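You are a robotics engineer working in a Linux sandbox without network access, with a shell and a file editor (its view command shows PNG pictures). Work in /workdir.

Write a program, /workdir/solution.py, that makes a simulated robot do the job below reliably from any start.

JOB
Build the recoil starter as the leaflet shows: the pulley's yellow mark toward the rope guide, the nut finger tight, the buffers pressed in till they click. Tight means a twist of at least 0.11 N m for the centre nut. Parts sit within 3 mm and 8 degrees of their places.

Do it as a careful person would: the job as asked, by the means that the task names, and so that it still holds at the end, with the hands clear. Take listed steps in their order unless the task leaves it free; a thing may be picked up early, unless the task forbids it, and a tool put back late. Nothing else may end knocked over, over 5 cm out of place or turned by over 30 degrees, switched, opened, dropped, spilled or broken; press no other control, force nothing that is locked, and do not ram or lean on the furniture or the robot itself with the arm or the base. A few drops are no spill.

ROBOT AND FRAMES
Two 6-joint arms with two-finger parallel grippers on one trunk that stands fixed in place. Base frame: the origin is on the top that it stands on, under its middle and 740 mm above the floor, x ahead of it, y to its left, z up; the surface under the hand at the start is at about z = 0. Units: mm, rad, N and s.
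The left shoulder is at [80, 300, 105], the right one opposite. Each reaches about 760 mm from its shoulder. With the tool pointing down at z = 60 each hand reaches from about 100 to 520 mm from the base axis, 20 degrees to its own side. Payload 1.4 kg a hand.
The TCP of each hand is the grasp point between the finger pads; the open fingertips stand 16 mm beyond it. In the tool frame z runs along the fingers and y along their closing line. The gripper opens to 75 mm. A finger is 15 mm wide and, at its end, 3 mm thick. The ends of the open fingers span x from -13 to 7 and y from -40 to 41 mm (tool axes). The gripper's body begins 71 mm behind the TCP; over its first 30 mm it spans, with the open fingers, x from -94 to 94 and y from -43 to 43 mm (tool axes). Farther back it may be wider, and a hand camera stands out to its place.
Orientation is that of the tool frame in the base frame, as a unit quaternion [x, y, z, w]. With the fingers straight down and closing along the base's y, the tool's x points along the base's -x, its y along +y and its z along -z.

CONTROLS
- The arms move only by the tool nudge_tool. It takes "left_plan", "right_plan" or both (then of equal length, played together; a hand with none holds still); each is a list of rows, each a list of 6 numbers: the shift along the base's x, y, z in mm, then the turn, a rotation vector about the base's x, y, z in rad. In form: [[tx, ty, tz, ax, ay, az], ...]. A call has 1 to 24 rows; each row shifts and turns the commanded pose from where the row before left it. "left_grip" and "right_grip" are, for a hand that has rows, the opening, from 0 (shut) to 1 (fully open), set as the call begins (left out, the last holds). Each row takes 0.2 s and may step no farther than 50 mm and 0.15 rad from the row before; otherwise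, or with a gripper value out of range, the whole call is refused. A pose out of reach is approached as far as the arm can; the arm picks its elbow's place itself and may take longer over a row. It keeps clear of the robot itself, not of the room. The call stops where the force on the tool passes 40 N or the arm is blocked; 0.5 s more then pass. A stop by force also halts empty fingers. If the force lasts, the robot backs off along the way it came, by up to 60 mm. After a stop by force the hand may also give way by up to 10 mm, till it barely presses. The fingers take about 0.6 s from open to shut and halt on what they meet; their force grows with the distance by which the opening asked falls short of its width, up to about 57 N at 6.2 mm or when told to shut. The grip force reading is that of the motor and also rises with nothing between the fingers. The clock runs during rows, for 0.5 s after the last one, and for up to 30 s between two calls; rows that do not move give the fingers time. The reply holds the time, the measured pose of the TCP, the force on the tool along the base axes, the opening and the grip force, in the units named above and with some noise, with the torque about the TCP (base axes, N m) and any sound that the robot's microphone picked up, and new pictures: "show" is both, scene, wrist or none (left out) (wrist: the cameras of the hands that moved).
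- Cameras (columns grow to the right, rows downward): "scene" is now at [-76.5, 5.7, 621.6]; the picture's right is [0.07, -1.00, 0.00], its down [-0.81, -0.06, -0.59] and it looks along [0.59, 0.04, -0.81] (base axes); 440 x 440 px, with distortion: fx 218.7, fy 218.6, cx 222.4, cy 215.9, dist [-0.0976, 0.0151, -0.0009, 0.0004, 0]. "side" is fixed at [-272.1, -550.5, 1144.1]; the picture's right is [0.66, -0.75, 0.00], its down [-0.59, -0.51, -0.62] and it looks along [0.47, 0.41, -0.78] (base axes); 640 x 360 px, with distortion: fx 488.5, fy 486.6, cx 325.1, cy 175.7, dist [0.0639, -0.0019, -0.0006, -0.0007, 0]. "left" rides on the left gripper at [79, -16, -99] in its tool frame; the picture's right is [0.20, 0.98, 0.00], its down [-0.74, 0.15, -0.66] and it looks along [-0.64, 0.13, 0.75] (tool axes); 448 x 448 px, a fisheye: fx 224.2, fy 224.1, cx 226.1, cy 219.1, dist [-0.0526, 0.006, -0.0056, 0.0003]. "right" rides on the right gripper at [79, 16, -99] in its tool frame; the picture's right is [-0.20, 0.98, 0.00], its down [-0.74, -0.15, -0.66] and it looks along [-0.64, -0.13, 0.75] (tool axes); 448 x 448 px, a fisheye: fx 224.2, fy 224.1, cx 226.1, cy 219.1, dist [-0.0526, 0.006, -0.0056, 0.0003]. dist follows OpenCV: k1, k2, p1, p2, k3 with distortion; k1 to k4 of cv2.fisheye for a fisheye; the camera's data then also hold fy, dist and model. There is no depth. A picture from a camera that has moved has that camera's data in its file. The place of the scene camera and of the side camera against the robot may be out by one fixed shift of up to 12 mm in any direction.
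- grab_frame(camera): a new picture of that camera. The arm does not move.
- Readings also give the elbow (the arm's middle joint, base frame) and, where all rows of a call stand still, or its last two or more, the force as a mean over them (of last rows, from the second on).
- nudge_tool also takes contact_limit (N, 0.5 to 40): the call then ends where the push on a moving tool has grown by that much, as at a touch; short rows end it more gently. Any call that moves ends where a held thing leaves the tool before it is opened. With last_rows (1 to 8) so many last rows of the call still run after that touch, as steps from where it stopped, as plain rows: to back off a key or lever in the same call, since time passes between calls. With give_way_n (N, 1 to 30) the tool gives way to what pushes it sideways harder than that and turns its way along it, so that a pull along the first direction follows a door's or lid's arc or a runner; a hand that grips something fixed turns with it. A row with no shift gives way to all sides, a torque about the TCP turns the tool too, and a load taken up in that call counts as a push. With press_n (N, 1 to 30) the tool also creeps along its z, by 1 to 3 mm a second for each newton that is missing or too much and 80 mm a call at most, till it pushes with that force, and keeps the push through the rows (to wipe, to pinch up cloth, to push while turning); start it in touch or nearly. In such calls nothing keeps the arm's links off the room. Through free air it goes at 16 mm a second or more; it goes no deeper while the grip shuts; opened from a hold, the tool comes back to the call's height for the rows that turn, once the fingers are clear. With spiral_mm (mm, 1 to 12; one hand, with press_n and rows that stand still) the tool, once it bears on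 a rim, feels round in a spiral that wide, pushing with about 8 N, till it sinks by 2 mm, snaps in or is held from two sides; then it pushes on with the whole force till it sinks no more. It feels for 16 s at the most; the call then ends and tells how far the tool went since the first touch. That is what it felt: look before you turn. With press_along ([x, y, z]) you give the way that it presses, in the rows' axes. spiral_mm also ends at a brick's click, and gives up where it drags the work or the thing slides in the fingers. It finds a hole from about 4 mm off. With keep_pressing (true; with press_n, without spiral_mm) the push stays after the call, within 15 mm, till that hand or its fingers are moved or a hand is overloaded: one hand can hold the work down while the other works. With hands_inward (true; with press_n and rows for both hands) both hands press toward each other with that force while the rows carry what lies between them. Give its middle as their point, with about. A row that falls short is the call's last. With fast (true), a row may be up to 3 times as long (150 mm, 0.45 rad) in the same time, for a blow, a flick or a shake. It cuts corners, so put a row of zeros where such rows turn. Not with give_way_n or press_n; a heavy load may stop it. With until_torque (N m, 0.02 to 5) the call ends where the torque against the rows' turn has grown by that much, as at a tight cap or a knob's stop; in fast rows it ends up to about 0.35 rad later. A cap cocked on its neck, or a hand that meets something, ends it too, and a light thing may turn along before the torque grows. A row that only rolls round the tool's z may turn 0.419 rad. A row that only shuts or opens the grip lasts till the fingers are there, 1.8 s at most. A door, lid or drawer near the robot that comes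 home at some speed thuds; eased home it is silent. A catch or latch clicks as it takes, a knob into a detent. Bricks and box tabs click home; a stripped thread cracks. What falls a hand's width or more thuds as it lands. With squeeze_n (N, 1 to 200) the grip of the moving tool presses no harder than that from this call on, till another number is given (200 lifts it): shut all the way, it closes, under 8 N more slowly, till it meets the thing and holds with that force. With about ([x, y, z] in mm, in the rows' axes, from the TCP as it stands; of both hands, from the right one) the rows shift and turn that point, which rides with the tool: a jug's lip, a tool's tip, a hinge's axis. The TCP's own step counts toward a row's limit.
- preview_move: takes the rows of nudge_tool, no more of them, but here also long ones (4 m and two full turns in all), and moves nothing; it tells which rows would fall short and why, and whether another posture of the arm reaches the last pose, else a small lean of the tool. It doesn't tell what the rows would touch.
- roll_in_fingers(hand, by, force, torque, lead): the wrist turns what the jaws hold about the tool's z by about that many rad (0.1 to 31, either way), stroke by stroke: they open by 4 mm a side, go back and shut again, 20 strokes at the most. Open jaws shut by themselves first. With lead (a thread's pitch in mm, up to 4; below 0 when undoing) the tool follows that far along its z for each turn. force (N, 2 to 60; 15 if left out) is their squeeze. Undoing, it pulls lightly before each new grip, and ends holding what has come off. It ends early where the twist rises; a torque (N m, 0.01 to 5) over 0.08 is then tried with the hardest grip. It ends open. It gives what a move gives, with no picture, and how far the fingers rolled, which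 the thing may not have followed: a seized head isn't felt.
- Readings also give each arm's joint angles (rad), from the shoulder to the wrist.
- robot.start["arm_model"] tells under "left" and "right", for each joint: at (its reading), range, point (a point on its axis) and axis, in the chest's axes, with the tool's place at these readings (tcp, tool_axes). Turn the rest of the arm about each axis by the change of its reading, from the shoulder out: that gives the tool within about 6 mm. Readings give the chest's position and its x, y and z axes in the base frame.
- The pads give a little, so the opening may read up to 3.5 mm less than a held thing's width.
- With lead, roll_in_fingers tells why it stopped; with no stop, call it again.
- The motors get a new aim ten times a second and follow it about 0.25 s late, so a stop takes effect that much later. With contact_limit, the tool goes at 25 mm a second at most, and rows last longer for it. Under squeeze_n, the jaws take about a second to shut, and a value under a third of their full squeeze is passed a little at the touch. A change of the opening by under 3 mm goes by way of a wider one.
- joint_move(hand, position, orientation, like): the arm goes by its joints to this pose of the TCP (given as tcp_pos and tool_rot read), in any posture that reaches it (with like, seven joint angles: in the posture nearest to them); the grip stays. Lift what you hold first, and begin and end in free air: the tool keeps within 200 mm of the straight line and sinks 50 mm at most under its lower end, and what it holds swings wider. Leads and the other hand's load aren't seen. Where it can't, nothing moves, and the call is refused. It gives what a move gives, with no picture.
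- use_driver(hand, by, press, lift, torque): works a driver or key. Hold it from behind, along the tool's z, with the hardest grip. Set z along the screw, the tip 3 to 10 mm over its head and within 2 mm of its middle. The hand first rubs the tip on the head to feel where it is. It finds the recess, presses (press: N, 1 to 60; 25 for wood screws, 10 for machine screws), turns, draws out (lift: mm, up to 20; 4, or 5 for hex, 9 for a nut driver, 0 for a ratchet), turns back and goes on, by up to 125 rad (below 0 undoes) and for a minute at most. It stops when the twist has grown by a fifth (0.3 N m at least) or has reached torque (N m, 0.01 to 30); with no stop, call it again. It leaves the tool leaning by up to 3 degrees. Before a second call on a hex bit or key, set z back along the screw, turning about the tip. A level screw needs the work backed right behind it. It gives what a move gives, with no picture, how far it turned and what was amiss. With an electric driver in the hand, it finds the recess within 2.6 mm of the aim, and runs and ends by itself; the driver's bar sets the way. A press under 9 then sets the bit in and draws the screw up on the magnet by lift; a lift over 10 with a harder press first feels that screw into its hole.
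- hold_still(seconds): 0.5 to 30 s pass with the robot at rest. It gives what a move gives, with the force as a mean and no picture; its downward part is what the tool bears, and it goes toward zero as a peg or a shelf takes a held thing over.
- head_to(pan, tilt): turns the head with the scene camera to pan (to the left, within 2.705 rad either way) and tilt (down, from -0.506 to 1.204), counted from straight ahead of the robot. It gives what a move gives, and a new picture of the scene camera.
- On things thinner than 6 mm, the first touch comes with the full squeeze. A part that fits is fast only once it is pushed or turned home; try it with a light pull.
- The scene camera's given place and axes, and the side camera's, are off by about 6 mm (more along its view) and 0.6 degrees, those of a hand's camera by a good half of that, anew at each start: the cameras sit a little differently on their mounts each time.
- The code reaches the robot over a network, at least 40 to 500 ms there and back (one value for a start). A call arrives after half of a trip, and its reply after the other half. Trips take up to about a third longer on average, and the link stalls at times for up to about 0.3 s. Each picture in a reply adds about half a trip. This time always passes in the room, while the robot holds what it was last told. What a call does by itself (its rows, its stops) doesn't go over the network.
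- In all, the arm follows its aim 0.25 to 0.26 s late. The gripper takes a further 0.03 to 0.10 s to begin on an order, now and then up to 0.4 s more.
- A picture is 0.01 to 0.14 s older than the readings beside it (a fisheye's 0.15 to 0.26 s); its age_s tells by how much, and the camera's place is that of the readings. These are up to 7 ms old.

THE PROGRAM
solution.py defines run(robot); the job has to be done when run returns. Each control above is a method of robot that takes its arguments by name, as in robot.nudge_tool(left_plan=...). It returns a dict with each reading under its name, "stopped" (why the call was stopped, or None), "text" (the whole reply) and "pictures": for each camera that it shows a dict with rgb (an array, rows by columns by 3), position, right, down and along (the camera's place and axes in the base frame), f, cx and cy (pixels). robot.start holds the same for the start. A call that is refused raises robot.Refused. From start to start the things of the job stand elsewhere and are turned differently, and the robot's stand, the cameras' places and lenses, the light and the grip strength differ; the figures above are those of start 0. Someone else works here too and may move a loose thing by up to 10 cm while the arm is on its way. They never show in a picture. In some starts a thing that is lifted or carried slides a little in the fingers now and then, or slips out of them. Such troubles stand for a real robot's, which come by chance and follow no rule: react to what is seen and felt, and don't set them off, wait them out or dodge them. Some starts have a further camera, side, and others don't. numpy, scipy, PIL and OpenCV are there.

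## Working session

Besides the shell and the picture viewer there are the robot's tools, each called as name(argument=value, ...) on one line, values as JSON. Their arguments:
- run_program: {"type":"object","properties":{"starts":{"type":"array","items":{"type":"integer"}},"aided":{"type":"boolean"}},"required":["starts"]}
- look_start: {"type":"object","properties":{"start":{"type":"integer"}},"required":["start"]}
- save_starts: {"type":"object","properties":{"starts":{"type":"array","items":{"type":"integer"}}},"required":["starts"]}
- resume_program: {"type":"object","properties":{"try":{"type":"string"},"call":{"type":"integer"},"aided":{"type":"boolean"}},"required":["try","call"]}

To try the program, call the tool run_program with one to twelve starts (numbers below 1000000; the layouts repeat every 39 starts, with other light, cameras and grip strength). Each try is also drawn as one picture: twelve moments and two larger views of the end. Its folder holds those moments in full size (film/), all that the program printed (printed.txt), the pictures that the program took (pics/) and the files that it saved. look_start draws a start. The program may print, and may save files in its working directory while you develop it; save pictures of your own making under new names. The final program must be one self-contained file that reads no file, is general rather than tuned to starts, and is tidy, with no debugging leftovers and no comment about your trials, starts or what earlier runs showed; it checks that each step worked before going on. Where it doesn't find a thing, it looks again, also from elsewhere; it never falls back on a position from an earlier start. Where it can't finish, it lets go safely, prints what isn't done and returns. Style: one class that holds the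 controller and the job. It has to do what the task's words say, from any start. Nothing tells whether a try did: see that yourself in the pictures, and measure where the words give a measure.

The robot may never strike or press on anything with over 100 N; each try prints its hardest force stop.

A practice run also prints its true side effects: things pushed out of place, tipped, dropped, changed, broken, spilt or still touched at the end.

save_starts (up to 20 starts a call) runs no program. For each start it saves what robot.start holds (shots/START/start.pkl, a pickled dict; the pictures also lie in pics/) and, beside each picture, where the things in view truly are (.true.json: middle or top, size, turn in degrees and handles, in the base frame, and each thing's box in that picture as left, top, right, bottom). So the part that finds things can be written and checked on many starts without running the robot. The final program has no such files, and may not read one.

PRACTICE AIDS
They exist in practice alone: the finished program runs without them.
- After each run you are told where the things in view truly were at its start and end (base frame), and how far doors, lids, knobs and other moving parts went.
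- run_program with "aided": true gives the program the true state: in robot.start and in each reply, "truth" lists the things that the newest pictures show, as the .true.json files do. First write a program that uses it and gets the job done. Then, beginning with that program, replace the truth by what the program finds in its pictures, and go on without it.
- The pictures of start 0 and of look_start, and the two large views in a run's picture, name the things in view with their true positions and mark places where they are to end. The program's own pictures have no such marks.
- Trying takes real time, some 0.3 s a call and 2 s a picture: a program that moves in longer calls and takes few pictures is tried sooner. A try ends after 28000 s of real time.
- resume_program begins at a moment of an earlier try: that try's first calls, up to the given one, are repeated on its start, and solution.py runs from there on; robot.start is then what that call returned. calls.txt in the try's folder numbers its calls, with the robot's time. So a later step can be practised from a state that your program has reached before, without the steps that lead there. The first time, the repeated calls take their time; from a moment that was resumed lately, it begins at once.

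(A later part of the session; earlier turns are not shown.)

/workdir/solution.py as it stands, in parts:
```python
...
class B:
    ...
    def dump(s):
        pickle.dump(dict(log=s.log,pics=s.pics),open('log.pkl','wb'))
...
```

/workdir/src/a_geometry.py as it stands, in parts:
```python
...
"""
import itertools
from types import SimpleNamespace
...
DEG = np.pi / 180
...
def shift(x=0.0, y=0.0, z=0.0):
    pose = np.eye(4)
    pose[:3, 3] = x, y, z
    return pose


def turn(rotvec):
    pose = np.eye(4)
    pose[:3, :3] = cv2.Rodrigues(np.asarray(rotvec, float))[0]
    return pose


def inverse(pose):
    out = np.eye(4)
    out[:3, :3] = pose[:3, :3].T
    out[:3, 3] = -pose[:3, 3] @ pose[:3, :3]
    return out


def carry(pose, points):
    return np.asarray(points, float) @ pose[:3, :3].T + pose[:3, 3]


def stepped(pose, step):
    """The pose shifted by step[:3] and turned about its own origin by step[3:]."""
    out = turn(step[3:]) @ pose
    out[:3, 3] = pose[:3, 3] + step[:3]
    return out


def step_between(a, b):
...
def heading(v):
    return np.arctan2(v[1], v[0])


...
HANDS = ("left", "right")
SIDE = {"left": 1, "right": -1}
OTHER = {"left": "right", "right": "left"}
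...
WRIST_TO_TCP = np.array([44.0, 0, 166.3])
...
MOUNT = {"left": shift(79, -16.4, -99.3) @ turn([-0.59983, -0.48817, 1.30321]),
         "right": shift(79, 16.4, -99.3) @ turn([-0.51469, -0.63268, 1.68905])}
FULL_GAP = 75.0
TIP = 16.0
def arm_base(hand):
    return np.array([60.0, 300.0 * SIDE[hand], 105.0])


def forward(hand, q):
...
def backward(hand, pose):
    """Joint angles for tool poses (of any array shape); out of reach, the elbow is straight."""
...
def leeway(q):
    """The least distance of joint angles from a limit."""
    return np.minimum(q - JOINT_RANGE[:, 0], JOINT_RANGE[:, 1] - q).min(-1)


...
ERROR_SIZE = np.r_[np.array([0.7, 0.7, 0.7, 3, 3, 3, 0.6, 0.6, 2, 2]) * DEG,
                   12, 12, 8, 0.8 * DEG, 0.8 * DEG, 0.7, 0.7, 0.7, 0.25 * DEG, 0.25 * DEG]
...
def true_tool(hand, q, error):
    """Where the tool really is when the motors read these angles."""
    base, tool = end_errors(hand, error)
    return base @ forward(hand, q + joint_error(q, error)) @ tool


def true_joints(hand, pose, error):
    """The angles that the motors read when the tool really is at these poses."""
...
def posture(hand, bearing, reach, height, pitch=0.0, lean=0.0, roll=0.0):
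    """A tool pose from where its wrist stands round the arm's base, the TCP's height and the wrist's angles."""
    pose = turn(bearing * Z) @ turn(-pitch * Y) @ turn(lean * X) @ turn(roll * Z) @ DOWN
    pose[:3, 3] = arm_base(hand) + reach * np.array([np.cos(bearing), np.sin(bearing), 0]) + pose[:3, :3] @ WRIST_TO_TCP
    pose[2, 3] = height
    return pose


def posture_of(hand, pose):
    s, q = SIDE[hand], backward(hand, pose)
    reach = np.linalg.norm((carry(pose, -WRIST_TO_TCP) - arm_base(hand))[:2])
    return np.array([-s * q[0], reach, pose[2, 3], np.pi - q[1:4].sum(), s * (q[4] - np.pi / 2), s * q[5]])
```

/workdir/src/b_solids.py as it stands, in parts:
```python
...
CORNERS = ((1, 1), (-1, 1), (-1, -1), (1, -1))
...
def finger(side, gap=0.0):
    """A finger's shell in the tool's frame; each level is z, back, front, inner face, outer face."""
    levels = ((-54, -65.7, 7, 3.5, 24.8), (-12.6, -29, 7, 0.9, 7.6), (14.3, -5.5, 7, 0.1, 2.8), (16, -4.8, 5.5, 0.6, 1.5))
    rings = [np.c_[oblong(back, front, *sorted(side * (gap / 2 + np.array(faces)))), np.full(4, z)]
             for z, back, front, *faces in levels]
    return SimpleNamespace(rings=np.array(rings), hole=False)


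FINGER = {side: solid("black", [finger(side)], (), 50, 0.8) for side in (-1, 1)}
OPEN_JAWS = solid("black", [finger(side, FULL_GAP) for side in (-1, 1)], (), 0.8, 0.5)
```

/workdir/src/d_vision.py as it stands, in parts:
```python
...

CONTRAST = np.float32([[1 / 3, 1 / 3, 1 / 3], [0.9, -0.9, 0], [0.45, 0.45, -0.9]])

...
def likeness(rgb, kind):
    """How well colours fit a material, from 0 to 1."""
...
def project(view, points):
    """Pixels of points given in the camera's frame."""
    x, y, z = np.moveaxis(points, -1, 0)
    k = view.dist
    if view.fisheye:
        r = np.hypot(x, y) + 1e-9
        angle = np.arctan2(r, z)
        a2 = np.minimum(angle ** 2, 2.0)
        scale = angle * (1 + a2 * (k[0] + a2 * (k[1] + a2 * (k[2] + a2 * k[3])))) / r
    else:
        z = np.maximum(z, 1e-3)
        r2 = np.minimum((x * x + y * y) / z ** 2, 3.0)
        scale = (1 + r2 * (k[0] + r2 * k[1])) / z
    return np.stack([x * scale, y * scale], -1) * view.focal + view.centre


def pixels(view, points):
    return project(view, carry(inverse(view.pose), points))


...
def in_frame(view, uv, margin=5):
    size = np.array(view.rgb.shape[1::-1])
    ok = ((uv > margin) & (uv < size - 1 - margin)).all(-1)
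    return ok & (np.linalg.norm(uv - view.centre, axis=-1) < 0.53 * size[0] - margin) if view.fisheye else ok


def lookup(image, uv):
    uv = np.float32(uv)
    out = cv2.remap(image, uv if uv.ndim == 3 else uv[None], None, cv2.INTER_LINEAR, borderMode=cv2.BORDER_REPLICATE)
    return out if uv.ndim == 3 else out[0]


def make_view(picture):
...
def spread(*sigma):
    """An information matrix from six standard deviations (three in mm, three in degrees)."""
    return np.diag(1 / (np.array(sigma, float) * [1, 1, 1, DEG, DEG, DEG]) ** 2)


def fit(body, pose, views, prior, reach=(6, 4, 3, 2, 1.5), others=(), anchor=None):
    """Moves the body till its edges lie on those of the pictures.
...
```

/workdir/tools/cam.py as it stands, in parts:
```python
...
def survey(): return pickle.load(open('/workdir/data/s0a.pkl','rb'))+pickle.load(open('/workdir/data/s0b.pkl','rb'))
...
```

View /workdir/v/a.png

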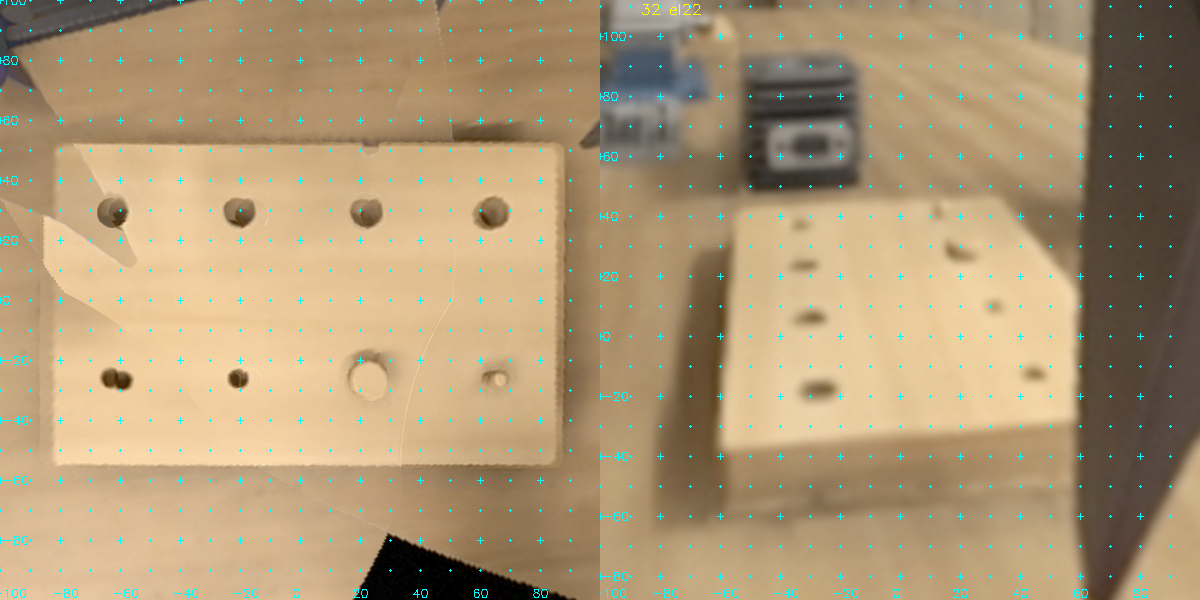

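```bash
cd /workdir && cat > src/e_room.py <<'E'
# ---------------------------------------------------------------- keeping clear

def box(half_x, half_y, bottom, top, x=0.0, y=0.0, corner=0.0, wall=1e4):
    return x, y, (bottom + top) / 2, half_x, half_y, (top - bottom) / 2, corner, wall


def drum(radius, bottom, top, x=0.0, y=0.0, wall=1e4):
    return box(radius, radius, bottom, top, x, y, radius, wall)


BULK = {
    "housing": [box(88, 72, 0, PLATE_TOP), box(88, 14, 0, 29), box(66, 66, 0, RIM, corner=14, wall=4),
                drum(7, 0, SHAFT_TOP), drum(3, 0, STUD_TOP)]
    + [drum(10.4, 0, RIM + 1, x, y) for x, y in SOCKET * np.array(CORNERS)],
    "leaflet": [box(215, 10, 0, 315, y=8)],
    "bench": [box(2000, 2000, -200, 0)],
    "pole": [drum(58, 0, 40), drum(38, 0, 700)],
    "arm base": [box(45, 105, 0, 25), drum(62, 0, 160)],
    "cassette": [drum(26, 0, 11), box(5, 4, 0, 6.5, x=28)],
    "disc": [drum(26, 0, 1.5)],
    "pulley": [drum(42, 0, 11.3), drum(27, 0, HUB_TOP)],
    "pawl": [drum(5, 0, 8), drum(4.5, 0, 8, -1.5, 7), drum(3, 0, 8, -4, 14.5), drum(2.6, -9, 0)],
    "bush": [drum(10, 0, 9)],
    "retainer": [drum(24, 0, 2), drum(10.5, 0, 11)],
    "nut": [drum(7.5, 0, 12)],
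    "guide": [box(10, 7.5, 0, 18)],
    "baffle": [box(66, 66, 0, 2.7, corner=14, wall=21), drum(62, 0, 2.7, wall=17), drum(48.9, 0, 15, wall=4.1)],
    "buffer": [drum(4.6, 0, 10), drum(9.5, 10, 21)],
    "shim board": [box(36, 36, 0, 11), box(4, 28, 0, 18, x=15), box(4, 28, 0, 18, x=-15)],
    "parts board": [box(90, 56, 0, 18), box(75, 36, 0, 24)],
}
BULK["housing"][1:2] = [box(11, 14, 0, 29, x=x) for x in (-77, 77)] + [box(62, 62, 0, FLOOR, corner=10)]
LEAFLET = shift(y=205) @ turn(-31 * DEG * X)


def room_of(things):
    """The blocks of all things, each given as (blocks, pose), ready for distances()."""
    return SimpleNamespace(blocks=np.vstack([blocks for blocks, _ in things]),
                           frames=np.array([inverse(pose) for blocks, pose in things for _ in blocks]))


def distances(room, points):
    """Signed distance from each block (rows) to each point (columns)."""
    b = room.blocks[:, None]
    local = points @ room.frames[:, :3, :3].transpose(0, 2, 1) + room.frames[:, None, :3, 3]
    x, y, z = np.moveaxis(abs(local - b[..., :3]) - b[..., 3:6], -1, 0)

    def joined(u, v):
        return np.hypot(np.maximum(u, 0), np.maximum(v, 0)) + np.minimum(np.maximum(u, v), 0)

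    across = joined(x + b[..., 6], y + b[..., 6]) - b[..., 6]
    return joined(np.maximum(across, -across - b[..., 7]), z)


def clearances(room, balls, pose):
    return (distances(room, carry(pose, balls[:, :3])) - balls[:, 3]).min(1)


@functools.lru_cache(maxsize=None)
def hand_balls(gap):
    """Balls (x, y, z, radius) that stand for a hand with this opening, in the tool's frame."""
    balls = [(x, y, -82, 19) for x in (-79, -44, -8) for y in (-32, 0, 32)]
    balls += [(-44, 0, -118, 38), (-44, 0, -166, 46), (79, 14, -103, 24), (79, -14, -103, 24),
              (50, 0, -128, 24), (14, 0, -138, 24)]
    for side in (-1, 1):
        rings = finger(side, gap).rings
        for z in (16, 14.3, 10, 5, -1, -8, -16, -25, -34, -44, -54):
            a, b, c, d = (np.array([np.interp(z, rings[:, 0, 2], rings[:, j, k]) for k in range(3)]) for j in range(4))
            for start, end in ((a, b), (d, c)):
                balls += [(*p, 0.045 * (TIP - z)) for p in np.linspace(start, end, 3 + int((TIP - z) / 16))]
    return np.array(balls, float)


E
cat > src/m_control.py <<'E'
# ---------------------------------------------------------------- the robot and the job

TRAVEL_HEIGHT = 135.0


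class Trouble(Exception):
    """A step has not worked."""


class StarterBuilder:
    def __init__(self, robot):
        self.robot, self.reply = robot, robot.start
        self.error = {hand: np.zeros(len(ERROR_SIZE)) for hand in HANDS}
        self.sightings = {hand: [] for hand in HANDS}
        self.bias = {hand: np.zeros(3) for hand in HANDS}
        self.mount = dict(MOUNT)
        self.command = {hand: self.reading(hand) for hand in HANDS}
        self.housing = self.held = self.working = None
        self.things = []

    # ------------------------------------------------------------ moving

    def reading(self, hand):
        pose = shift(*(self.reply[hand + "_tcp_pos"] - self.bias[hand]))
        pose[:3, :3] = Rotation.from_quat(self.reply[hand + "_tool_rot"]).as_matrix()
        return pose

    def tool(self, hand):
        return self.to_world(hand, self.reading(hand))

    def to_world(self, hand, pose):
        return true_tool(hand, backward(hand, pose), self.error[hand])

    def joints(self, hand, pose):
        return true_joints(hand, pose, self.error[hand])

    def to_read(self, hand, pose):
        q = self.joints(hand, pose)
        if leeway(q) < 0:
            raise Trouble("a pose is out of reach")
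        return forward(hand, q)

    def gap(self, hand):
        return self.reply[hand + "_finger_gap"]

    def send(self, hand, path, gap=None, stride=40.0, rest=1, **options):
        """Commands the poses (as the motors read them) one after the other. Gives why it stopped, if it did."""
        rows = []
        for pose in path:
            step = step_between(self.command[hand], pose)
            count = int(max(np.linalg.norm(step[:3]) / stride, np.linalg.norm(step[3:]) / 0.145)) + 1
            rows += [(step / count).tolist()] * count
            self.command[hand] = pose
        rows += [[0.0] * 6] * rest
        if gap is not None:
            options[hand + "_grip"] = float(np.clip(gap / FULL_GAP, 0, 1))
        for first in range(0, len(rows), 24):
            self.reply = self.robot.nudge_tool(**{hand + "_plan": rows[first:first + 24]}, **options)
            if self.reply["stopped"]:
                self.command[hand] = self.reading(hand)
                return self.reply["stopped"]
        return None

    def move(self, hand, pose, **options):
        return self.send(hand, [self.to_read(hand, pose)], **options)

    def settle(self, hand, pose, tolerance=0.6, tries=8):
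        """Brings the tool to the pose, in free air, whatever it trails its command by."""
        for _ in range(tries):
            self.command[hand] = self.reading(hand)
            off = step_between(self.tool(hand), pose)
            if np.linalg.norm(off * [1, 1, 0.6, 30, 30, 30]) < tolerance:
                return
            self.move(hand, pose, stride=12)
        self.command[hand] = self.reading(hand)
        if np.linalg.norm(step_between(self.tool(hand), pose)[:3]) > 3:
            raise Trouble("the hand does not get to its place")

    def set_gap(self, hand, gap, **options):
        self.send(hand, [], gap, rest=3, **options)

    def room(self, hand, without=()):
        """What the hand has to keep clear of."""
        things = [(BULK["bench"], np.eye(4)), (BULK["pole"], np.eye(4))]
        things += [(BULK["arm base"], shift(*arm_base(h)[:2])) for h in HANDS]
        things.append(([box(110, 70, -280, TIP)], self.tool(OTHER[hand])))
        if self.housing is not None:
            things += [(BULK["housing"], self.housing), (BULK["leaflet"], self.housing @ LEAFLET)]
        return room_of(things + [(BULK[t.kind], t.pose) for t in self.things if t.pose is not None
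                                 and not any(t is other for other in without)])

    def travel(self, hand, goal, gap=None):
        """Takes the hand up, over everything on the bench and down to the goal."""
        if self.working == OTHER[hand]:
            self.park(self.working)
        self.working = hand
        room, balls = self.room(hand), hand_balls(round(max(self.gap(hand), gap or 0)))
        if self.held:
            room = self.room(hand, [self.held.part])
            load = carry(self.held.pose, BODY[self.held.part.kind].corners[::3])
            balls = np.vstack([balls, np.c_[load, np.zeros(len(load))]])
        ends = [posture_of(hand, self.reading(hand)), posture_of(hand, self.to_read(hand, goal))]
        sunk = max(ends[0][2] - self.tool(hand)[2, 3], ends[1][2] - goal[2, 3])
        routes = []
        for height, reach in [(-50, 600), (75, 600)] + list(itertools.product((TRAVEL_HEIGHT, 175), (600, 340, 240))):
            path = route(hand, *ends, height + sunk, reach)
            poses = [self.to_world(hand, pose) for pose in path]
            clear = np.array([clearances(room, balls, pose) for pose in poses])
            gone = np.r_[0, np.cumsum([extent(a, b, 0) for a, b in zip(poses, poses[1:])])][:, None]
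            wanted = np.minimum(np.minimum(clear[0] + 0.3 * gone, clear[-1] + 0.3 * (gone[-1] - gone)) - 2, 16)
            routes.append(((clear - wanted).min(), clear[1:].min(), path))
            if routes[-1][0] >= 0:
                break
        spare, least, path = max(routes, key=lambda r: r[0])
        if spare < 0 and least < 2:
            raise Trouble("there is no clear way")
        stopped = self.send(hand, path[1:], gap)
        if stopped:
            raise Trouble("stopped on the way: " + stopped)

    def park(self, hand):
        self.working = None
        self.travel(hand, self.to_world(hand, posture(hand, 0.6 * SIDE[hand], 190, 170, 0.3)))
        self.working = None

    def viewpoint(self, hand, point, distance, pitch=0.0, lean=0.0, roll=0.0):
        """A pose within reach, as near as may be to one that has the point that far ahead of the fingers."""
        bearing = heading(point - arm_base(hand))
        for _ in range(4):
            axes = posture(hand, bearing, 0, 0, pitch, lean, roll)[:3, :3]
            wrist = point - axes @ (WRIST_TO_TCP + distance * Z) - arm_base(hand)
            bearing = heading(wrist)
        aim = [bearing, np.hypot(*wrist[:2]), point[2] - distance * axes[2, 2], pitch, lean, roll]
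        return within_reach(hand, aim, 0.08, self.error[hand])

    # ------------------------------------------------------------ looking and calibrating

    def camera(self, hand, q, error=None):
        return true_tool(hand, q, self.error[hand] if error is None else error) @ self.mount[hand]

    def place_view(self, view):
        """Gives the view its place in the world, and what the hand itself hides in it."""
        view.pose = self.camera(view.hand, view.q)
        view.tool = view.pose @ inverse(self.mount[view.hand])
        view.blockers = [(FINGER[side], view.tool @ shift(y=side * view.gap / 2)) for side in (-1, 1)]
        return view

    def snapshot(self, hand):
        view = make_view(self.robot.grab_frame(camera=hand)["pictures"][hand])
        read = view.pose @ inverse(MOUNT[hand])
        self.bias[hand] += 0.3 * np.clip(self.reading(hand)[:3, 3] - read[:3, 3], -1, 1)
        view.hand, view.q, view.gap = hand, backward(hand, read), self.gap(hand)
        return balanced(self.place_view(view))

    def look(self, hand):
        """A new picture from the hand's camera. Where it shows the housing, it corrects the arm's model too."""
        view = self.snapshot(hand)
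        others = [(BODY[t.kind], t.pose) for t in self.things if t.fitted and BODY[t.kind].radius > 20]
        if self.held:
            others.append((BODY[self.held.part.kind], view.tool @ self.held.pose))
        if np.linalg.norm(view.pose[:3, 3] - self.housing[:3, 3]) < 480:
            early = len(self.sightings[hand]) < 6
            prior = spread(9, 9, 9, 3, 3, 3) if early else spread(2, 2, 2, 0.6, 0.6, 0.6)
            found = fit(HOUSING, self.housing, [view], prior, (16, 12, 9, 7, 5) * early + (4, 3, 2, 1.5), others)
            self.note_housing(view, found)
        return view

    def note_housing(self, view, found):
        DEBUG('housing', view.hand, '%.2f' % found.score, found.count, step_between(self.housing, found.pose) / UNITS)
        if found.score > 0.2 and found.count > 80:
            doubt = np.linalg.inv(found.information + spread(50, 50, 50, 20, 20, 20))
            self.sightings[view.hand].append((view.q, inverse(view.pose) @ found.pose, doubt))
            self.adjust_arm(view.hand)
            self.place_view(view)

    def adjust_arm(self, hand, free_housing=False):
        """Fits the arm's errors to its sightings of the housing, those near its present posture above all."""
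        sightings = self.sightings[hand]
        del sightings[14:-12]
        scatter = np.linalg.inv(spread(0.6, 0.6, 0.6, 0.14, 0.14, 0.14))
        weights = [np.linalg.cholesky(np.linalg.inv(4 * doubt + scatter * (1 if k < len(sightings) - 1 else 0.03))).T
                   for k, (_, _, doubt) in enumerate(sightings)]
        size = np.r_[ERROR_SIZE, [200, 200, 1] * free_housing]

        def housing_at(x):
            return stepped(self.housing, np.r_[x[-3:-1], 0, 0, 0, x[-1]]) if free_housing else self.housing

        def misfit(scaled):
            x = scaled * size
            return np.concatenate([scaled] + [w @ step_between(self.camera(hand, q, x) @ seen, housing_at(x))
                                              for w, (q, seen, _) in zip(weights, sightings)])

        first = np.r_[self.error[hand], [0, 0, 0] * free_housing] / size
        x = least_squares(misfit, first, loss="soft_l1", f_scale=2.5, max_nfev=12, ftol=1e-3).x * size
        self.error[hand], self.housing = x[:len(ERROR_SIZE)], housing_at(x)

    def find_mount(self, hand, views):
        """Finds how the camera sits on the hand, from where its pictures show the open fingers."""
        view = SimpleNamespace(**vars(views[0]))
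        view.rgb = np.uint8(np.percentile([v.rgb for v in views], 65, axis=0))
        view.pose, view.blockers = MOUNT[hand], []
        found = max((fit(OPEN_JAWS, shift(*depth * MOUNT[hand][:3, 2]), [view], spread(5, 5, 5, 0.1, 0.1, 0.1),
                         (20, 14, 10, 6, 4, 3, 2, 1.5)) for depth in (-12, -6, 0, 6, 12)), key=lambda f: f.score)
        DEBUG('mount', hand, found.score, step_between(np.eye(4), found.pose) / UNITS)
        self.mount[hand] = inverse(found.pose) @ MOUNT[hand]

    def find_housing(self):
        """Finds the housing with the head's camera, then with the nearer hand's."""
        picture = self.robot.start["pictures"]["scene"]
        for pan in (0.0, 0.7, -0.7, None):
            for point in red_patches(make_view(picture)):
                hand = "left" if point[1] > 0 else "right"
                self.travel(hand, self.viewpoint(hand, point, 150, 0.3))
                view = self.snapshot(hand)
                found = housing_in(view, point)
                if found and found.score > 0.2:
                    self.housing = shift(*found.pose[:2, 3]) @ turn(heading(found.pose[:, 0]) * Z)
                    self.note_housing(view, found)
                    return hand
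            if pan is not None:
                picture = self.robot.head_to(pan=pan, tilt=0.95)["pictures"]["scene"]
        raise Trouble("the housing is nowhere to be seen")

    def calibrate(self, hand, free_housing):
        views = []
        for distance, *angles in ((135, 15, 0, 70), (125, 10, 0, -90), (125, 35, 0, 0), (125, 12, 22, -20),
                                  (125, 12, -22, 20), (105, 0, 0, 100), (105, 0, 0, 0)):
            self.travel(hand, self.viewpoint(hand, carry(self.housing, FLOOR * Z), distance, *np.array(angles) * DEG))
            views.append(self.look(hand))
            if len(views) in (1, 7):
                self.find_mount(hand, views)
            self.adjust_arm(hand, free_housing)
        if len(self.sightings[hand]) < 4:
            raise Trouble("the housing cannot be made out")
        return [self.place_view(view) for view in views]

    def sweep(self, hand, reach, roll):
        """Pictures of the bench all round an arm."""
        views = []
        for bearing in np.array([-72, -40, -8, 24, 56, 88]) + (0 if roll > 0 else 12):
            s = SIDE[hand]
            pose = within_reach(hand, [s * bearing * DEG, reach, 195, 0.35, 0, s * roll], 0.08, self.error[hand])
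            if clearances(self.room(hand), hand_balls(FULL_GAP), pose).min() > 25:
                self.travel(hand, pose, FULL_GAP)
                views.append(self.look(hand))
        return views

E
cat >> src/d_vision.py <<'E'
def grid(low, high, cell, z=0.0):
    """Points of a level plane, as rows of y and columns of x."""
    x, y = np.meshgrid(np.arange(low[0], high[0], cell), np.arange(low[1], high[1], cell))
    return np.stack([x, y, np.full_like(x, z)], -1)


def colours_at(view, points):
    uv = pixels(view, points)
    return lookup(view.rgb, uv) * view.balance, in_frame(view, uv)


def balanced(view):
    """Scales the view's colours so that the bench's wood looks the same in all pictures."""
    rgb, seen = colours_at(view, grid(view.pose[:2, 3] - 260, view.pose[:2, 3] + 260, 8.0))
    rgb = rgb[seen]
    for _ in range(2):
        wood = rgb[likeness(rgb * view.balance, "wood") > 0.05]
        if len(wood) > 60:
            view.balance = np.float32(WOOD / np.median(wood, axis=0))
    return view


def patches(mask):
    """The connected parts of a mask, each as a pair of index arrays, largest first."""
    labels, _ = ndimage.label(mask)
    found = [tuple(index + side.start for index, side in zip(np.nonzero(labels[window] == k + 1), window))
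             for k, window in enumerate(ndimage.find_objects(labels))]
    return sorted(found, key=lambda patch: -len(patch[0]))


def red_patches(view):
    """Middles of the red patches on the bench that are about as large as the housing."""
    points = grid((60, -600), (680, 600), 4.0, FLOOR)
    rgb, seen = colours_at(view, points)
    mask = ndimage.binary_closing((likeness(rgb, "red") > 0.5) & seen, iterations=2)
    return [points[patch].mean(0) for patch in patches(mask) if 400 < len(patch[0]) < 2500]


def housing_in(view, point):
    """Fits the housing to the red patch near the point; the yellow mark on its floor tells how it is turned."""
    points = grid(point - 170, point + 170, 2.0, 38)
    rgb, seen = colours_at(view, points)
    red = patches(ndimage.binary_closing((likeness(rgb, "red") > 0.5) & seen, iterations=3))
    if not red:
        return None
    middle, _, angle = cv2.minAreaRect(np.float32(points[red[0]][:, :2]))
    loose = spread(20, 20, 20, 4, 4, 15)
    found = max((fit(HOUSING, shift(*middle, z) @ turn((angle + more) * DEG * Z), [view], loose,
                     (18, 14, 11, 9, 7, 5, 4, 3, 2)) for more in (-10, 0, 10) for z in (-10, 10)), key=lambda f: f.score)
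    mark = np.linspace([0, -58, FLOOR], [0, -45, FLOOR], 8)
    turned = [fit(HOUSING, found.pose @ turn(k * np.pi / 2 * Z), [view], loose, (3, 2, 1.5)) for k in range(4)]
    return max(turned, key=lambda f: f.score + likeness(colours_at(view, carry(f.pose, mark))[0], "yellow").mean())


E
./py - <<'E'
s=open('src/d_vision.py').read()
s=s.replace("CONTRAST = ","WOOD = np.array([168.0, 136.0, 97.0])\nCONTRAST = ")
s=s.replace("""    return ok & (np.linalg.norm(uv - view.centre, axis=-1) < 0.53 * size[0] - margin) if view.fisheye else ok
""","""    if view.fisheye:
        off = (uv - view.centre) / view.focal
        on_gripper = (off[..., 1] > 0.36) & (abs(off[..., 0]) < 0.75)
        ok &= (np.linalg.norm(off, axis=-1) < 1.045 - margin / view.focal[0]) & ~on_gripper
    return ok
""")
open('src/d_vision.py','w').write(s)
s=open('src/a_geometry.py').read().replace("import itertools","import functools\nimport itertools"); open('src/a_geometry.py','w').write(s)
s=open('src/b_solids.py').read()
s=s.replace("(), 0.8, 0.5)","(), 1.0, 0.6)"); open('src/b_solids.py','w').write(s)
E
cat > tools/debug_head.py <<'E'
import pickle, time, traceback
np.set_printoptions(precision=2, suppress=True, linewidth=200)
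UNITS = np.array([1, 1, 1, DEG, DEG, DEG])
CALLS = [0, 0, 0.0]
_LOG = [None]
def DEBUG(*a):
    if _LOG[0] is None:
        print(*a)
    else:
        print('[c%d p%d t%.0f]' % tuple(CALLS), *[('%.2f' % x if isinstance(x, float) else x) for x in a], file=_LOG[0], flush=True)
class Spy:
    def __init__(s, robot):
        s.r = robot; s.start = robot.start; s.Refused = robot.Refused; s.truth = {}; _LOG[0] = open('log.txt', 'w'); s.raw = open('raw.txt', 'w')
    def __getattr__(s, name):
        def f(**k):
            o = getattr(s.r, name)(**k); CALLS[0] += 1; CALLS[1] += len(o.get('pictures') or {}); CALLS[2] = o.get('time_s', CALLS[2])
            s.last_truth = o.get('truth')
            print('#', CALLS[0], name, {a: (np.round(np.sum(b, 0), 2).tolist(), len(b)) if 'plan' in a else b for a, b in k.items()}, file=s.raw); print(o.get('text'), file=s.raw, flush=True)
            return o
        return f
def pack(v):
    d = {k: x for k, x in vars(v).items() if k not in ('blockers', 'rgb')}; d['png'] = cv2.imencode('.png', v.rgb)[1]; return d
def unpack(d):
    v = SimpleNamespace(**d); v.rgb = cv2.imdecode(v.png, 1); del v.png
    v.blockers = [(FINGER[side], v.tool @ shift(y=side * v.gap / 2)) for side in (-1, 1)]; return v
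E
cat > build <<'E'
#!/bin/bash
# ./build main.py : dev build with the given main;  ./build : final build
cd /workdir
if [ -n "$1" ]; then cat src/[a-y]_*.py tools/debug_head.py "$@" > solution.py
else cat src/[a-z]_*.py | grep -v '^ *DEBUG(' > solution.py; fi
./py -c "compile(open('solution.py').read(),'s','exec')" && wc -l solution.py
E
chmod +x build; mkdir -p mains
cat > mains/survey.py <<'E'
def run(robot):
    b = StarterBuilder(Spy(robot)); V = []
    try:
        for h in HANDS: b.park(h)
        first = b.find_housing()
        for h in (first, OTHER[first]):
            for tag, f in (('cal', lambda: b.calibrate(h, h == first)), ('s1', lambda: b.sweep(h, 260, 1.75)), ('s2', lambda: b.sweep(h, 360, -1.75))):
                for v in f(): v.tag = tag; V.append(v)
            DEBUG(h, b.error[h] / ERROR_SIZE)
    except Exception: print(traceback.format_exc())
    print('cpu', time.process_time(), CALLS)
    pickle.dump(dict(views=[pack(b.place_view(v)) for v in V], state={k: x for k, x in vars(b).items() if k not in ('robot', 'reply')}), open('survey.pkl', 'wb'))
E
sed -i "s#^np.set_printoptions.*#exec(open('/workdir/tools/debug_head.py').read())#" tools/dev.py
./build mains/survey.py; cat py
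```

```text
939 solution.py
#!/bin/bash
cd /workdir; OMP_NUM_THREADS=1 OPENBLAS_NUM_THREADS=1 PYTHONPATH=$PYTHONPATH:/workdir/tools exec python3 "$@"
```

```bash
cd /workdir && cat >> src/e_room.py <<'E'
def extent(a, b, lever=120.0):
    step = step_between(a, b)
    return np.linalg.norm(step[:3]) + lever * np.linalg.norm(step[3:])


def within_reach(hand, aim, margin, error):
    """The tool's pose in that posture, drawn in or tipped forward as far as the joints' limits ask."""
    aim = np.array(aim, float)
    for _ in range(300):
        pose = posture(hand, *aim)
        q = true_joints(hand, pose, error)
        over = q - np.clip(q, JOINT_RANGE[:, 0] + margin, JOINT_RANGE[:, 1] - margin)
        if over[2]:
            aim[1] += 2 * np.sign(over[2])
        elif over.any():
            aim[3:] += 0.008 * np.sign(over[3:]) * [1, -SIDE[hand], -SIDE[hand]]
        else:
            break
    return pose


def route(hand, start, goal, height, reach, error):
    """Poses from start to goal: up to that height, in to that reach, across, out and down."""
    legs = []
    for pose in (start, goal):
        low = posture_of(hand, pose)
        high = np.r_[low[:2], max(low[2], height), low[3:]]
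        legs.append([low, high, np.r_[high[0], min(high[1], reach), high[2:]]])
    knots, path = legs[0] + legs[1][::-1], [start]
    for a, b in zip(knots, knots[1:]):
        count = int(np.ceil(np.linalg.norm((b - a) * [b[1] + 60, 1, 1.3, 260, 260, 220]) / 30))
        path += [within_reach(hand, aim, 0.04, error) for aim in np.linspace(a, b, count + 1)[1:]]
    return path[:max(1, len(path) - 1)] + [goal]


E
./py - <<'E'
s=open('src/m_control.py').read()
s=s.replace("""        ends = [posture_of(hand, self.reading(hand)), posture_of(hand, self.to_read(hand, goal))]
        sunk = max(ends[0][2] - self.tool(hand)[2, 3], ends[1][2] - goal[2, 3])
""","")
s=s.replace("""            path = route(hand, *ends, height + sunk, reach)
            poses = [self.to_world(hand, pose) for pose in path]
            clear = np.array([clearances(room, balls, pose) for pose in poses])
            gone = np.r_[0, np.cumsum([extent(a, b, 0) for a, b in zip(poses, poses[1:])])][:, None]
""","""            path = route(hand, self.tool(hand), goal, height, reach, self.error[hand])
            clear = np.array([clearances(room, balls, pose) for pose in path])
            gone = np.r_[0, np.cumsum([extent(a, b, 0) for a, b in zip(path, path[1:])])][:, None]
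""")
s=s.replace("stopped = self.send(hand, path[1:], gap)","stopped = self.send(hand, [self.to_read(hand, pose) for pose in path[1:]], gap)")
open('src/m_control.py','w').write(s)
E
./build mains/survey.py
cat > tools/fake.py <<'E'
from dev import *
class Fake:
    class Refused(Exception): pass
    def __init__(s,i): s.start=pickle.load(open(f'/workdir/shots/{i}/start.pkl','rb')); s.r=dict(s.start); s.n=0
    def nudge_tool(s,**k):
        for h in HANDS:
            T=shift(*s.r[h+'_tcp_pos']); T[:3,:3]=Rotation.from_quat(s.r[h+'_tool_rot']).as_matrix()
            for r in k.get(h+'_plan',[]): T=stepped(T,np.array(r)); s.n+=1; assert leeway(backward(h,T))>0
            s.r[h+'_tcp_pos']=T[:3,3].tolist(); s.r[h+'_tool_rot']=Rotation.from_matrix(T[:3,:3]).as_quat().tolist()
        s.r['stopped']=None; return s.r
E
./py - <<'E'
from fake import *
for i in range(39):
    R=Fake(i); pts=red_patches(make_view(R.start['pictures']['scene']))
    if len(pts)!=1: print(i,pts)
R=Fake(0); b=StarterBuilder(R); t=time.time()
for h in HANDS: b.park(h)
b.housing=shift(340,40)@turn(-90*DEG*Z); b.look=lambda h:print(h,b.tool(h)[:3,3],R.n)
for h in HANDS: b.sweep(h,260,1.75); b.sweep(h,360,-1.75)
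print(time.time()-t)
P=cam.survey()
for i in (5,30,31,81,82):
    v=balanced(make_view(P[i])); t=time.time(); f=housing_in(v,np.array([340,40,20.])); print(i,v.balance,f and (f.pose[:3,3],heading(f.pose[:,0])/DEG,f.score,f.count),time.time()-t)
E
```

```text
971 solution.py
left [280.67  58.32 195.  ] 41
left [375.21 211.98 195.  ] 48
left [373.96 392.39 195.  ] 55
left [277.29 544.72 195.  ] 62
left [114.59 622.68 195.  ] 69
left [309.69 -45.89 195.  ] 115
left [455.04 138.99 195.  ] 124
left [480.34 372.79 195.  ] 133
left [377.89 584.48 195.  ] 142
left [178.84 709.71 195.  ] 151
left [-56.33 710.43 195.  ] 160
right [280.67 -58.32 195.  ] 200
right [ 375.21 -211.98  195.  ] 207
right [ 373.96 -392.39  195.  ] 214
right [ 277.29 -544.72  195.  ] 221
right [ 114.59 -622.68  195.  ] 228
right [309.69  45.89 195.  ] 274
right [ 455.04 -138.99  195.  ] 283
right [ 480.34 -372.79  195.  ] 292
right [ 377.89 -584.48  195.  ] 301
right [ 178.84 -709.71  195.  ] 310
right [ -56.33 -710.43  195.  ] 319
0.22106647491455078
5 [0.95 0.94 0.98] None 0.006552457809448242
30 [0.88 0.87 0.84] (array([349.45,  63.93,   2.41]), np.float64(-88.41319182879708), np.float64(0.5252609964209555), 319) 0.15924406051635742
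31 [1.04 1.05 1.08] (array([349.22,  61.94,  11.44]), np.float64(-88.78436878571596), np.float64(0.5148050803028396), 380) 0.16544389724731445
81 [1.07 1.12 1.18] (array([350.53,  33.13,  -2.8 ]), np.float64(-90.03033457356406), np.float64(0.5192684504216959), 406) 0.1784980297088623
82 [1.09 1.16 1.26] (array([350.14,  29.19,  -3.67]), np.float64(-89.98504023591428), np.float64(0.4780410120850155), 484) 0.18559789657592773
```

run_program(starts=[0,1,3,16], aided=true)

```text
start 0: the program ran to its end; ended at 155 s after 80 calls; force stops 0; side effects: none; picture: runs/008_start0/film.png
truly, at the start (base frame, mm): spring cassette middle [176.0, 130.0, 6.0], turned -106.0 degrees; spring cover disc middle [292.0, 203.0, 19.0], turned -60.0 degrees; rope pulley middle [407.0, 304.0, 13.0], turned 180.0 degrees; pawl middle [208.0, 5.0, 4.0], turned -99.0 degrees; pawl middle [173.0, -7.0, 4.0], turned 96.0 degrees; friction bush middle [490.0, 20.0, 5.0], turned 124.0 degrees; pawl retainer middle [290.0, 344.0, 6.0], turned 61.0 degrees; rope guide middle [432.0, 173.0, 9.0], turned -143.0 degrees; air baffle middle [439.0, -154.0, 8.0], turned -81.0 degrees; centre nut middle [380.0, -323.0, 6.0], turned -130.0 degrees; corner buffer middle [443.0, 36.0, 11.0], turned 110.0 degrees; corner buffer middle [359.0, -116.0, 9.0], turned -29.0 degrees; corner buffer middle [508.0, 82.0, 11.0], turned 66.0 degrees; corner buffer middle [433.0, -21.0, 11.0], turned 104.0 degrees; shim board middle [292.0, 203.0, 9.0], turned -60.0 degrees; starter parts board middle [249.0, -227.0, 12.0], turned -95.0 degrees
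truly, at the end (base frame, mm): spring cassette middle [176.0, 130.0, 6.0], turned -106.0 degrees; spring cover disc middle [292.0, 203.0, 19.0], turned -60.0 degrees; rope pulley middle [407.0, 304.0, 13.0], turned 180.0 degrees; pawl middle [208.0, 5.0, 4.0], turned -99.0 degrees; pawl middle [173.0, -7.0, 4.0], turned 96.0 degrees; friction bush middle [490.0, 20.0, 5.0], turned 124.0 degrees; pawl retainer middle [290.0, 344.0, 6.0], turned 61.0 degrees; rope guide middle [432.0, 173.0, 9.0], turned -143.0 degrees; air baffle middle [439.0, -154.0, 8.0], turned -81.0 degrees; centre nut middle [380.0, -323.0, 6.0], turned -130.0 degrees; corner buffer middle [443.0, 36.0, 11.0], turned 110.0 degrees; corner buffer middle [359.0, -116.0, 9.0], turned -29.0 degrees; corner buffer middle [508.0, 82.0, 11.0], turned 66.0 degrees; corner buffer middle [433.0, -21.0, 11.0], turned 104.0 degrees; shim board middle [292.0, 203.0, 9.0], turned -60.0 degrees; piston pin middle [245.0, -592.0, 16.0], turned -90.0 degrees
cpu 5.729403519 [80, 37, 154.8]

start 1: the program ran to its end; ended at 152 s after 81 calls; force stops 0; side effects: none; picture: runs/008_start1/film.png
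truly, at the start (base frame, mm): spring cassette middle [407.0, 71.0, 6.0], turned 119.0 degrees; spring cover disc middle [230.0, 34.0, 19.0], turned -83.0 degrees; rope pulley middle [546.0, 136.0, 13.0], turned -102.0 degrees; pawl middle [128.0, -213.0, 4.0], turned -83.0 degrees; pawl middle [136.0, -118.0, 4.0], turned 92.0 degrees; friction bush middle [369.0, -360.0, 7.0], turned -106.0 degrees; pawl retainer middle [336.0, 211.0, 6.0], turned -176.0 degrees; rope guide middle [254.0, 154.0, 9.0], turned 104.0 degrees; air baffle middle [437.0, -356.0, 8.0], turned 93.0 degrees; centre nut middle [459.0, -184.0, 6.0], turned -116.0 degrees; corner buffer middle [507.0, -191.0, 11.0], turned -135.0 degrees; corner buffer middle [460.0, -87.0, 11.0], turned -54.0 degrees; corner buffer middle [221.0, -236.0, 11.0], turned -9.0 degrees; corner buffer middle [116.0, -496.0, 11.0], turned 31.0 degrees; starter parts board middle [275.0, -385.0, 12.0], turned -90.0 degrees; starter leaflet middle [639.0, -150.0, 133.0], turned -88.0 degrees
truly, at the end (base frame, mm): spring cassette middle [407.0, 71.0, 6.0], turned 119.0 degrees; spring cover disc middle [230.0, 34.0, 19.0], turned -83.0 degrees; rope pulley middle [546.0, 136.0, 13.0], turned -102.0 degrees; pawl middle [128.0, -213.0, 4.0], turned -83.0 degrees; pawl middle [136.0, -118.0, 4.0], turned 92.0 degrees; friction bush middle [369.0, -360.0, 7.0], turned -106.0 degrees; pawl retainer middle [336.0, 211.0, 6.0], turned -176.0 degrees; rope guide middle [254.0, 154.0, 9.0], turned 104.0 degrees; air baffle middle [437.0, -356.0, 8.0], turned 93.0 degrees; centre nut middle [459.0, -184.0, 6.0], turned -116.0 degrees; corner buffer middle [507.0, -191.0, 11.0], turned -135.0 degrees; corner buffer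 middle [460.0, -87.0, 11.0], turned -54.0 degrees; corner buffer middle [221.0, -236.0, 11.0], turned -9.0 degrees; corner buffer middle [116.0, -496.0, 11.0], turned 31.0 degrees; starter parts board middle [275.0, -385.0, 12.0], turned -90.0 degrees; brown shipping carton right bottom flap middle [20.0, 870.0, 4.0], turned to -0.0 degrees (shut 90.0, open 0.0)
truly, parts that move: brown shipping carton right bottom flap turns from 90 (shut) to 0 (open) degrees: -0 at the start, -0 to -0 on the way, -0 at the end
cpu 6.031920508 [81, 37, 151.8]

start 3: the program ran to its end; ended at 5 s after 2 calls; force stops 1, the hardest at 44 N; side effects: none; picture: runs/008_start3/film.png
truly, at the start (base frame, mm): spring cassette middle [291.0, 648.0, 6.0], turned -3.0 degrees; spring cover disc middle [324.0, 516.0, 19.0], turned -70.0 degrees; rope pulley middle [445.0, 533.0, 13.0], turned 115.0 degrees; pawl middle [119.0, 85.0, 4.0], turned -24.0 degrees; pawl middle [136.0, 254.0, 4.0], turned 148.0 degrees; friction bush middle [254.0, 1.0, 9.0], turned -177.0 degrees; pawl retainer middle [91.0, 487.0, 6.0], turned 74.0 degrees; rope guide middle [225.0, 577.0, 9.0], turned 7.0 degrees; air baffle middle [507.0, 14.0, 8.0], turned -101.0 degrees; centre nut middle [344.0, -29.0, 6.0], turned -90.0 degrees; corner buffer middle [283.0, 438.0, 11.0], turned -52.0 degrees; corner buffer middle [197.0, 383.0, 11.0], turned -166.0 degrees; corner buffer middle [446.0, 245.0, 11.0], turned -140.0 degrees; corner buffer middle [180.0, 208.0, 11.0], turned -99.0 degrees; copper head gasket middle [450.0, -250.0, 19.0], turned -90.0 degrees; cylinder head middle [345.0, -215.0, 11.0], turned -90.0 degrees
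truly, at the end (base frame, mm): spring cassette middle [291.0, 648.0, 6.0], turned -3.0 degrees; spring cover disc middle [324.0, 516.0, 19.0], turned -70.0 degrees; rope pulley middle [445.0, 533.0, 13.0], turned 115.0 degrees; pawl middle [119.0, 85.0, 4.0], turned -24.0 degrees; pawl middle [136.0, 254.0, 4.0], turned 148.0 degrees; friction bush middle [254.0, 1.0, 9.0], turned -177.0 degrees; pawl retainer middle [91.0, 487.0, 6.0], turned 74.0 degrees; rope guide middle [225.0, 577.0, 9.0], turned 7.0 degrees; air baffle middle [507.0, 14.0, 8.0], turned -101.0 degrees; centre nut middle [344.0, -29.0, 6.0], turned -90.0 degrees; corner buffer middle [283.0, 438.0, 11.0], turned -52.0 degrees; corner buffer middle [197.0, 383.0, 11.0], turned -166.0 degrees; corner buffer middle [446.0, 245.0, 11.0], turned -140.0 degrees; corner buffer middle [180.0, 208.0, 11.0], turned -99.0 degrees; copper head gasket middle [450.0, -250.0, 19.0], turned -90.0 degrees; cylinder head middle [345.0, -215.0, 11.0], turned -90.0 degrees
Traceback (most recent call last):
  File "solution.py", line 963, in run
    for h in HANDS: b.park(h)
                    ~~~~~~^^^
  File "solution.py", line 810, in park
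    self.travel(hand, self.to_world(hand, posture(hand, 0.6 * SIDE[hand], 190, 170, 0.3)))
    ~~~~~~~~~~~^^^^^^^^^^^^^^^^^^^^^^^^^^^^^^^^^^^^^^^^^^^^^^^^^^^^^^^^^^^^^^^^^^^^^^^^^^^
  File "solution.py", line 806, in travel
    raise Trouble("stopped on the way: " + stopped)
<run_path>.Trouble: stopped on the way: stopped in row 8 (right hand): the force on the tool passed its limit at 44 N (the readings are from after the stop); the commanded pose is now the measured one

cpu 0.53905263 [2, 0, 4.9]

start 16: the program ran to its end; ended at 153 s after 68 calls; force stops 0; side effects: none; picture: runs/008_start16/film.png
truly, at the start (base frame, mm): spring cassette middle [252.0, -187.0, 6.0], turned -128.0 degrees; spring cover disc middle [177.0, -16.0, 19.0], turned -48.0 degrees; rope pulley middle [184.0, 169.0, 13.0], turned 75.0 degrees; pawl middle [330.0, -246.0, 4.0], turned -153.0 degrees; pawl middle [606.0, -379.0, 4.0], turned -94.0 degrees; friction bush middle [557.0, -273.0, 5.0], turned -104.0 degrees; pawl retainer middle [99.0, -92.0, 6.0], turned 176.0 degrees; rope guide middle [249.0, 58.0, 9.0], turned 38.0 degrees; air baffle middle [642.0, -218.0, 8.0], turned -46.0 degrees; centre nut middle [443.0, -399.0, 6.0], turned 72.0 degrees; corner buffer middle [345.0, -401.0, 11.0], turned -112.0 degrees; corner buffer middle [467.0, 39.0, 11.0], turned -152.0 degrees; corner buffer middle [530.0, -97.0, 11.0], turned 133.0 degrees; corner buffer middle [584.0, -338.0, 11.0], turned 95.0 degrees; starter parts board middle [467.0, -290.0, 12.0], turned -45.0 degrees; cylinder barrel middle [624.0, -476.0, 30.0], turned -45.0 degrees
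truly, at the end (base frame, mm): spring cassette middle [252.0, -187.0, 6.0], turned -128.0 degrees; spring cover disc middle [177.0, -16.0, 19.0], turned -48.0 degrees; rope pulley middle [184.0, 169.0, 13.0], turned 75.0 degrees; pawl middle [330.0, -246.0, 4.0], turned -153.0 degrees; pawl middle [606.0, -379.0, 4.0], turned -94.0 degrees; friction bush middle [557.0, -273.0, 5.0], turned -104.0 degrees; pawl retainer middle [99.0, -92.0, 6.0], turned 176.0 degrees; rope guide middle [249.0, 58.0, 9.0], turned 38.0 degrees; air baffle middle [641.0, -230.0, 8.0], turned -46.0 degrees; centre nut middle [443.0, -399.0, 6.0], turned 72.0 degrees; corner buffer middle [345.0, -401.0, 11.0], turned -112.0 degrees; corner buffer middle [444.0, -52.0, 11.0], turned -21.0 degrees; corner buffer middle [530.0, -97.0, 11.0], turned 133.0 degrees; corner buffer middle [584.0, -338.0, 11.0], turned 95.0 degrees; starter parts board middle [467.0, -290.0, 12.0], turned -45.0 degrees; cylinder barrel middle [624.0, -476.0, 30.0], turned -45.0 degrees
Traceback (most recent call last):
  File "solution.py", line 967, in run
    for v in f(): v.tag = tag; V.append(v)
             ~^^
  File "solution.py", line 966, in <lambda>
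    for tag, f in (('cal', lambda: b.calibrate(h, h == first)), ('s1', lambda: b.sweep(h, 260, 1.75)), ('s2', lambda: b.sweep(h, 360, -1.75))):
                                                                                                                      ~~~~~~~^^^^^^^^^^^^^^^
  File "solution.py", line 931, in sweep
    self.travel(hand, pose, FULL_GAP)
    ~~~~~~~~~~~^^^^^^^^^^^^^^^^^^^^^^
  File "solution.py", line 806, in travel
    raise Trouble("stopped on the way: " + stopped)
<run_path>.Trouble: stopped on the way: stopped in row 16 (left hand): the arm was blocked (forearm on something outside); the commanded pose is now the measured one

cpu 5.355444968 [68, 31, 153.1]
```

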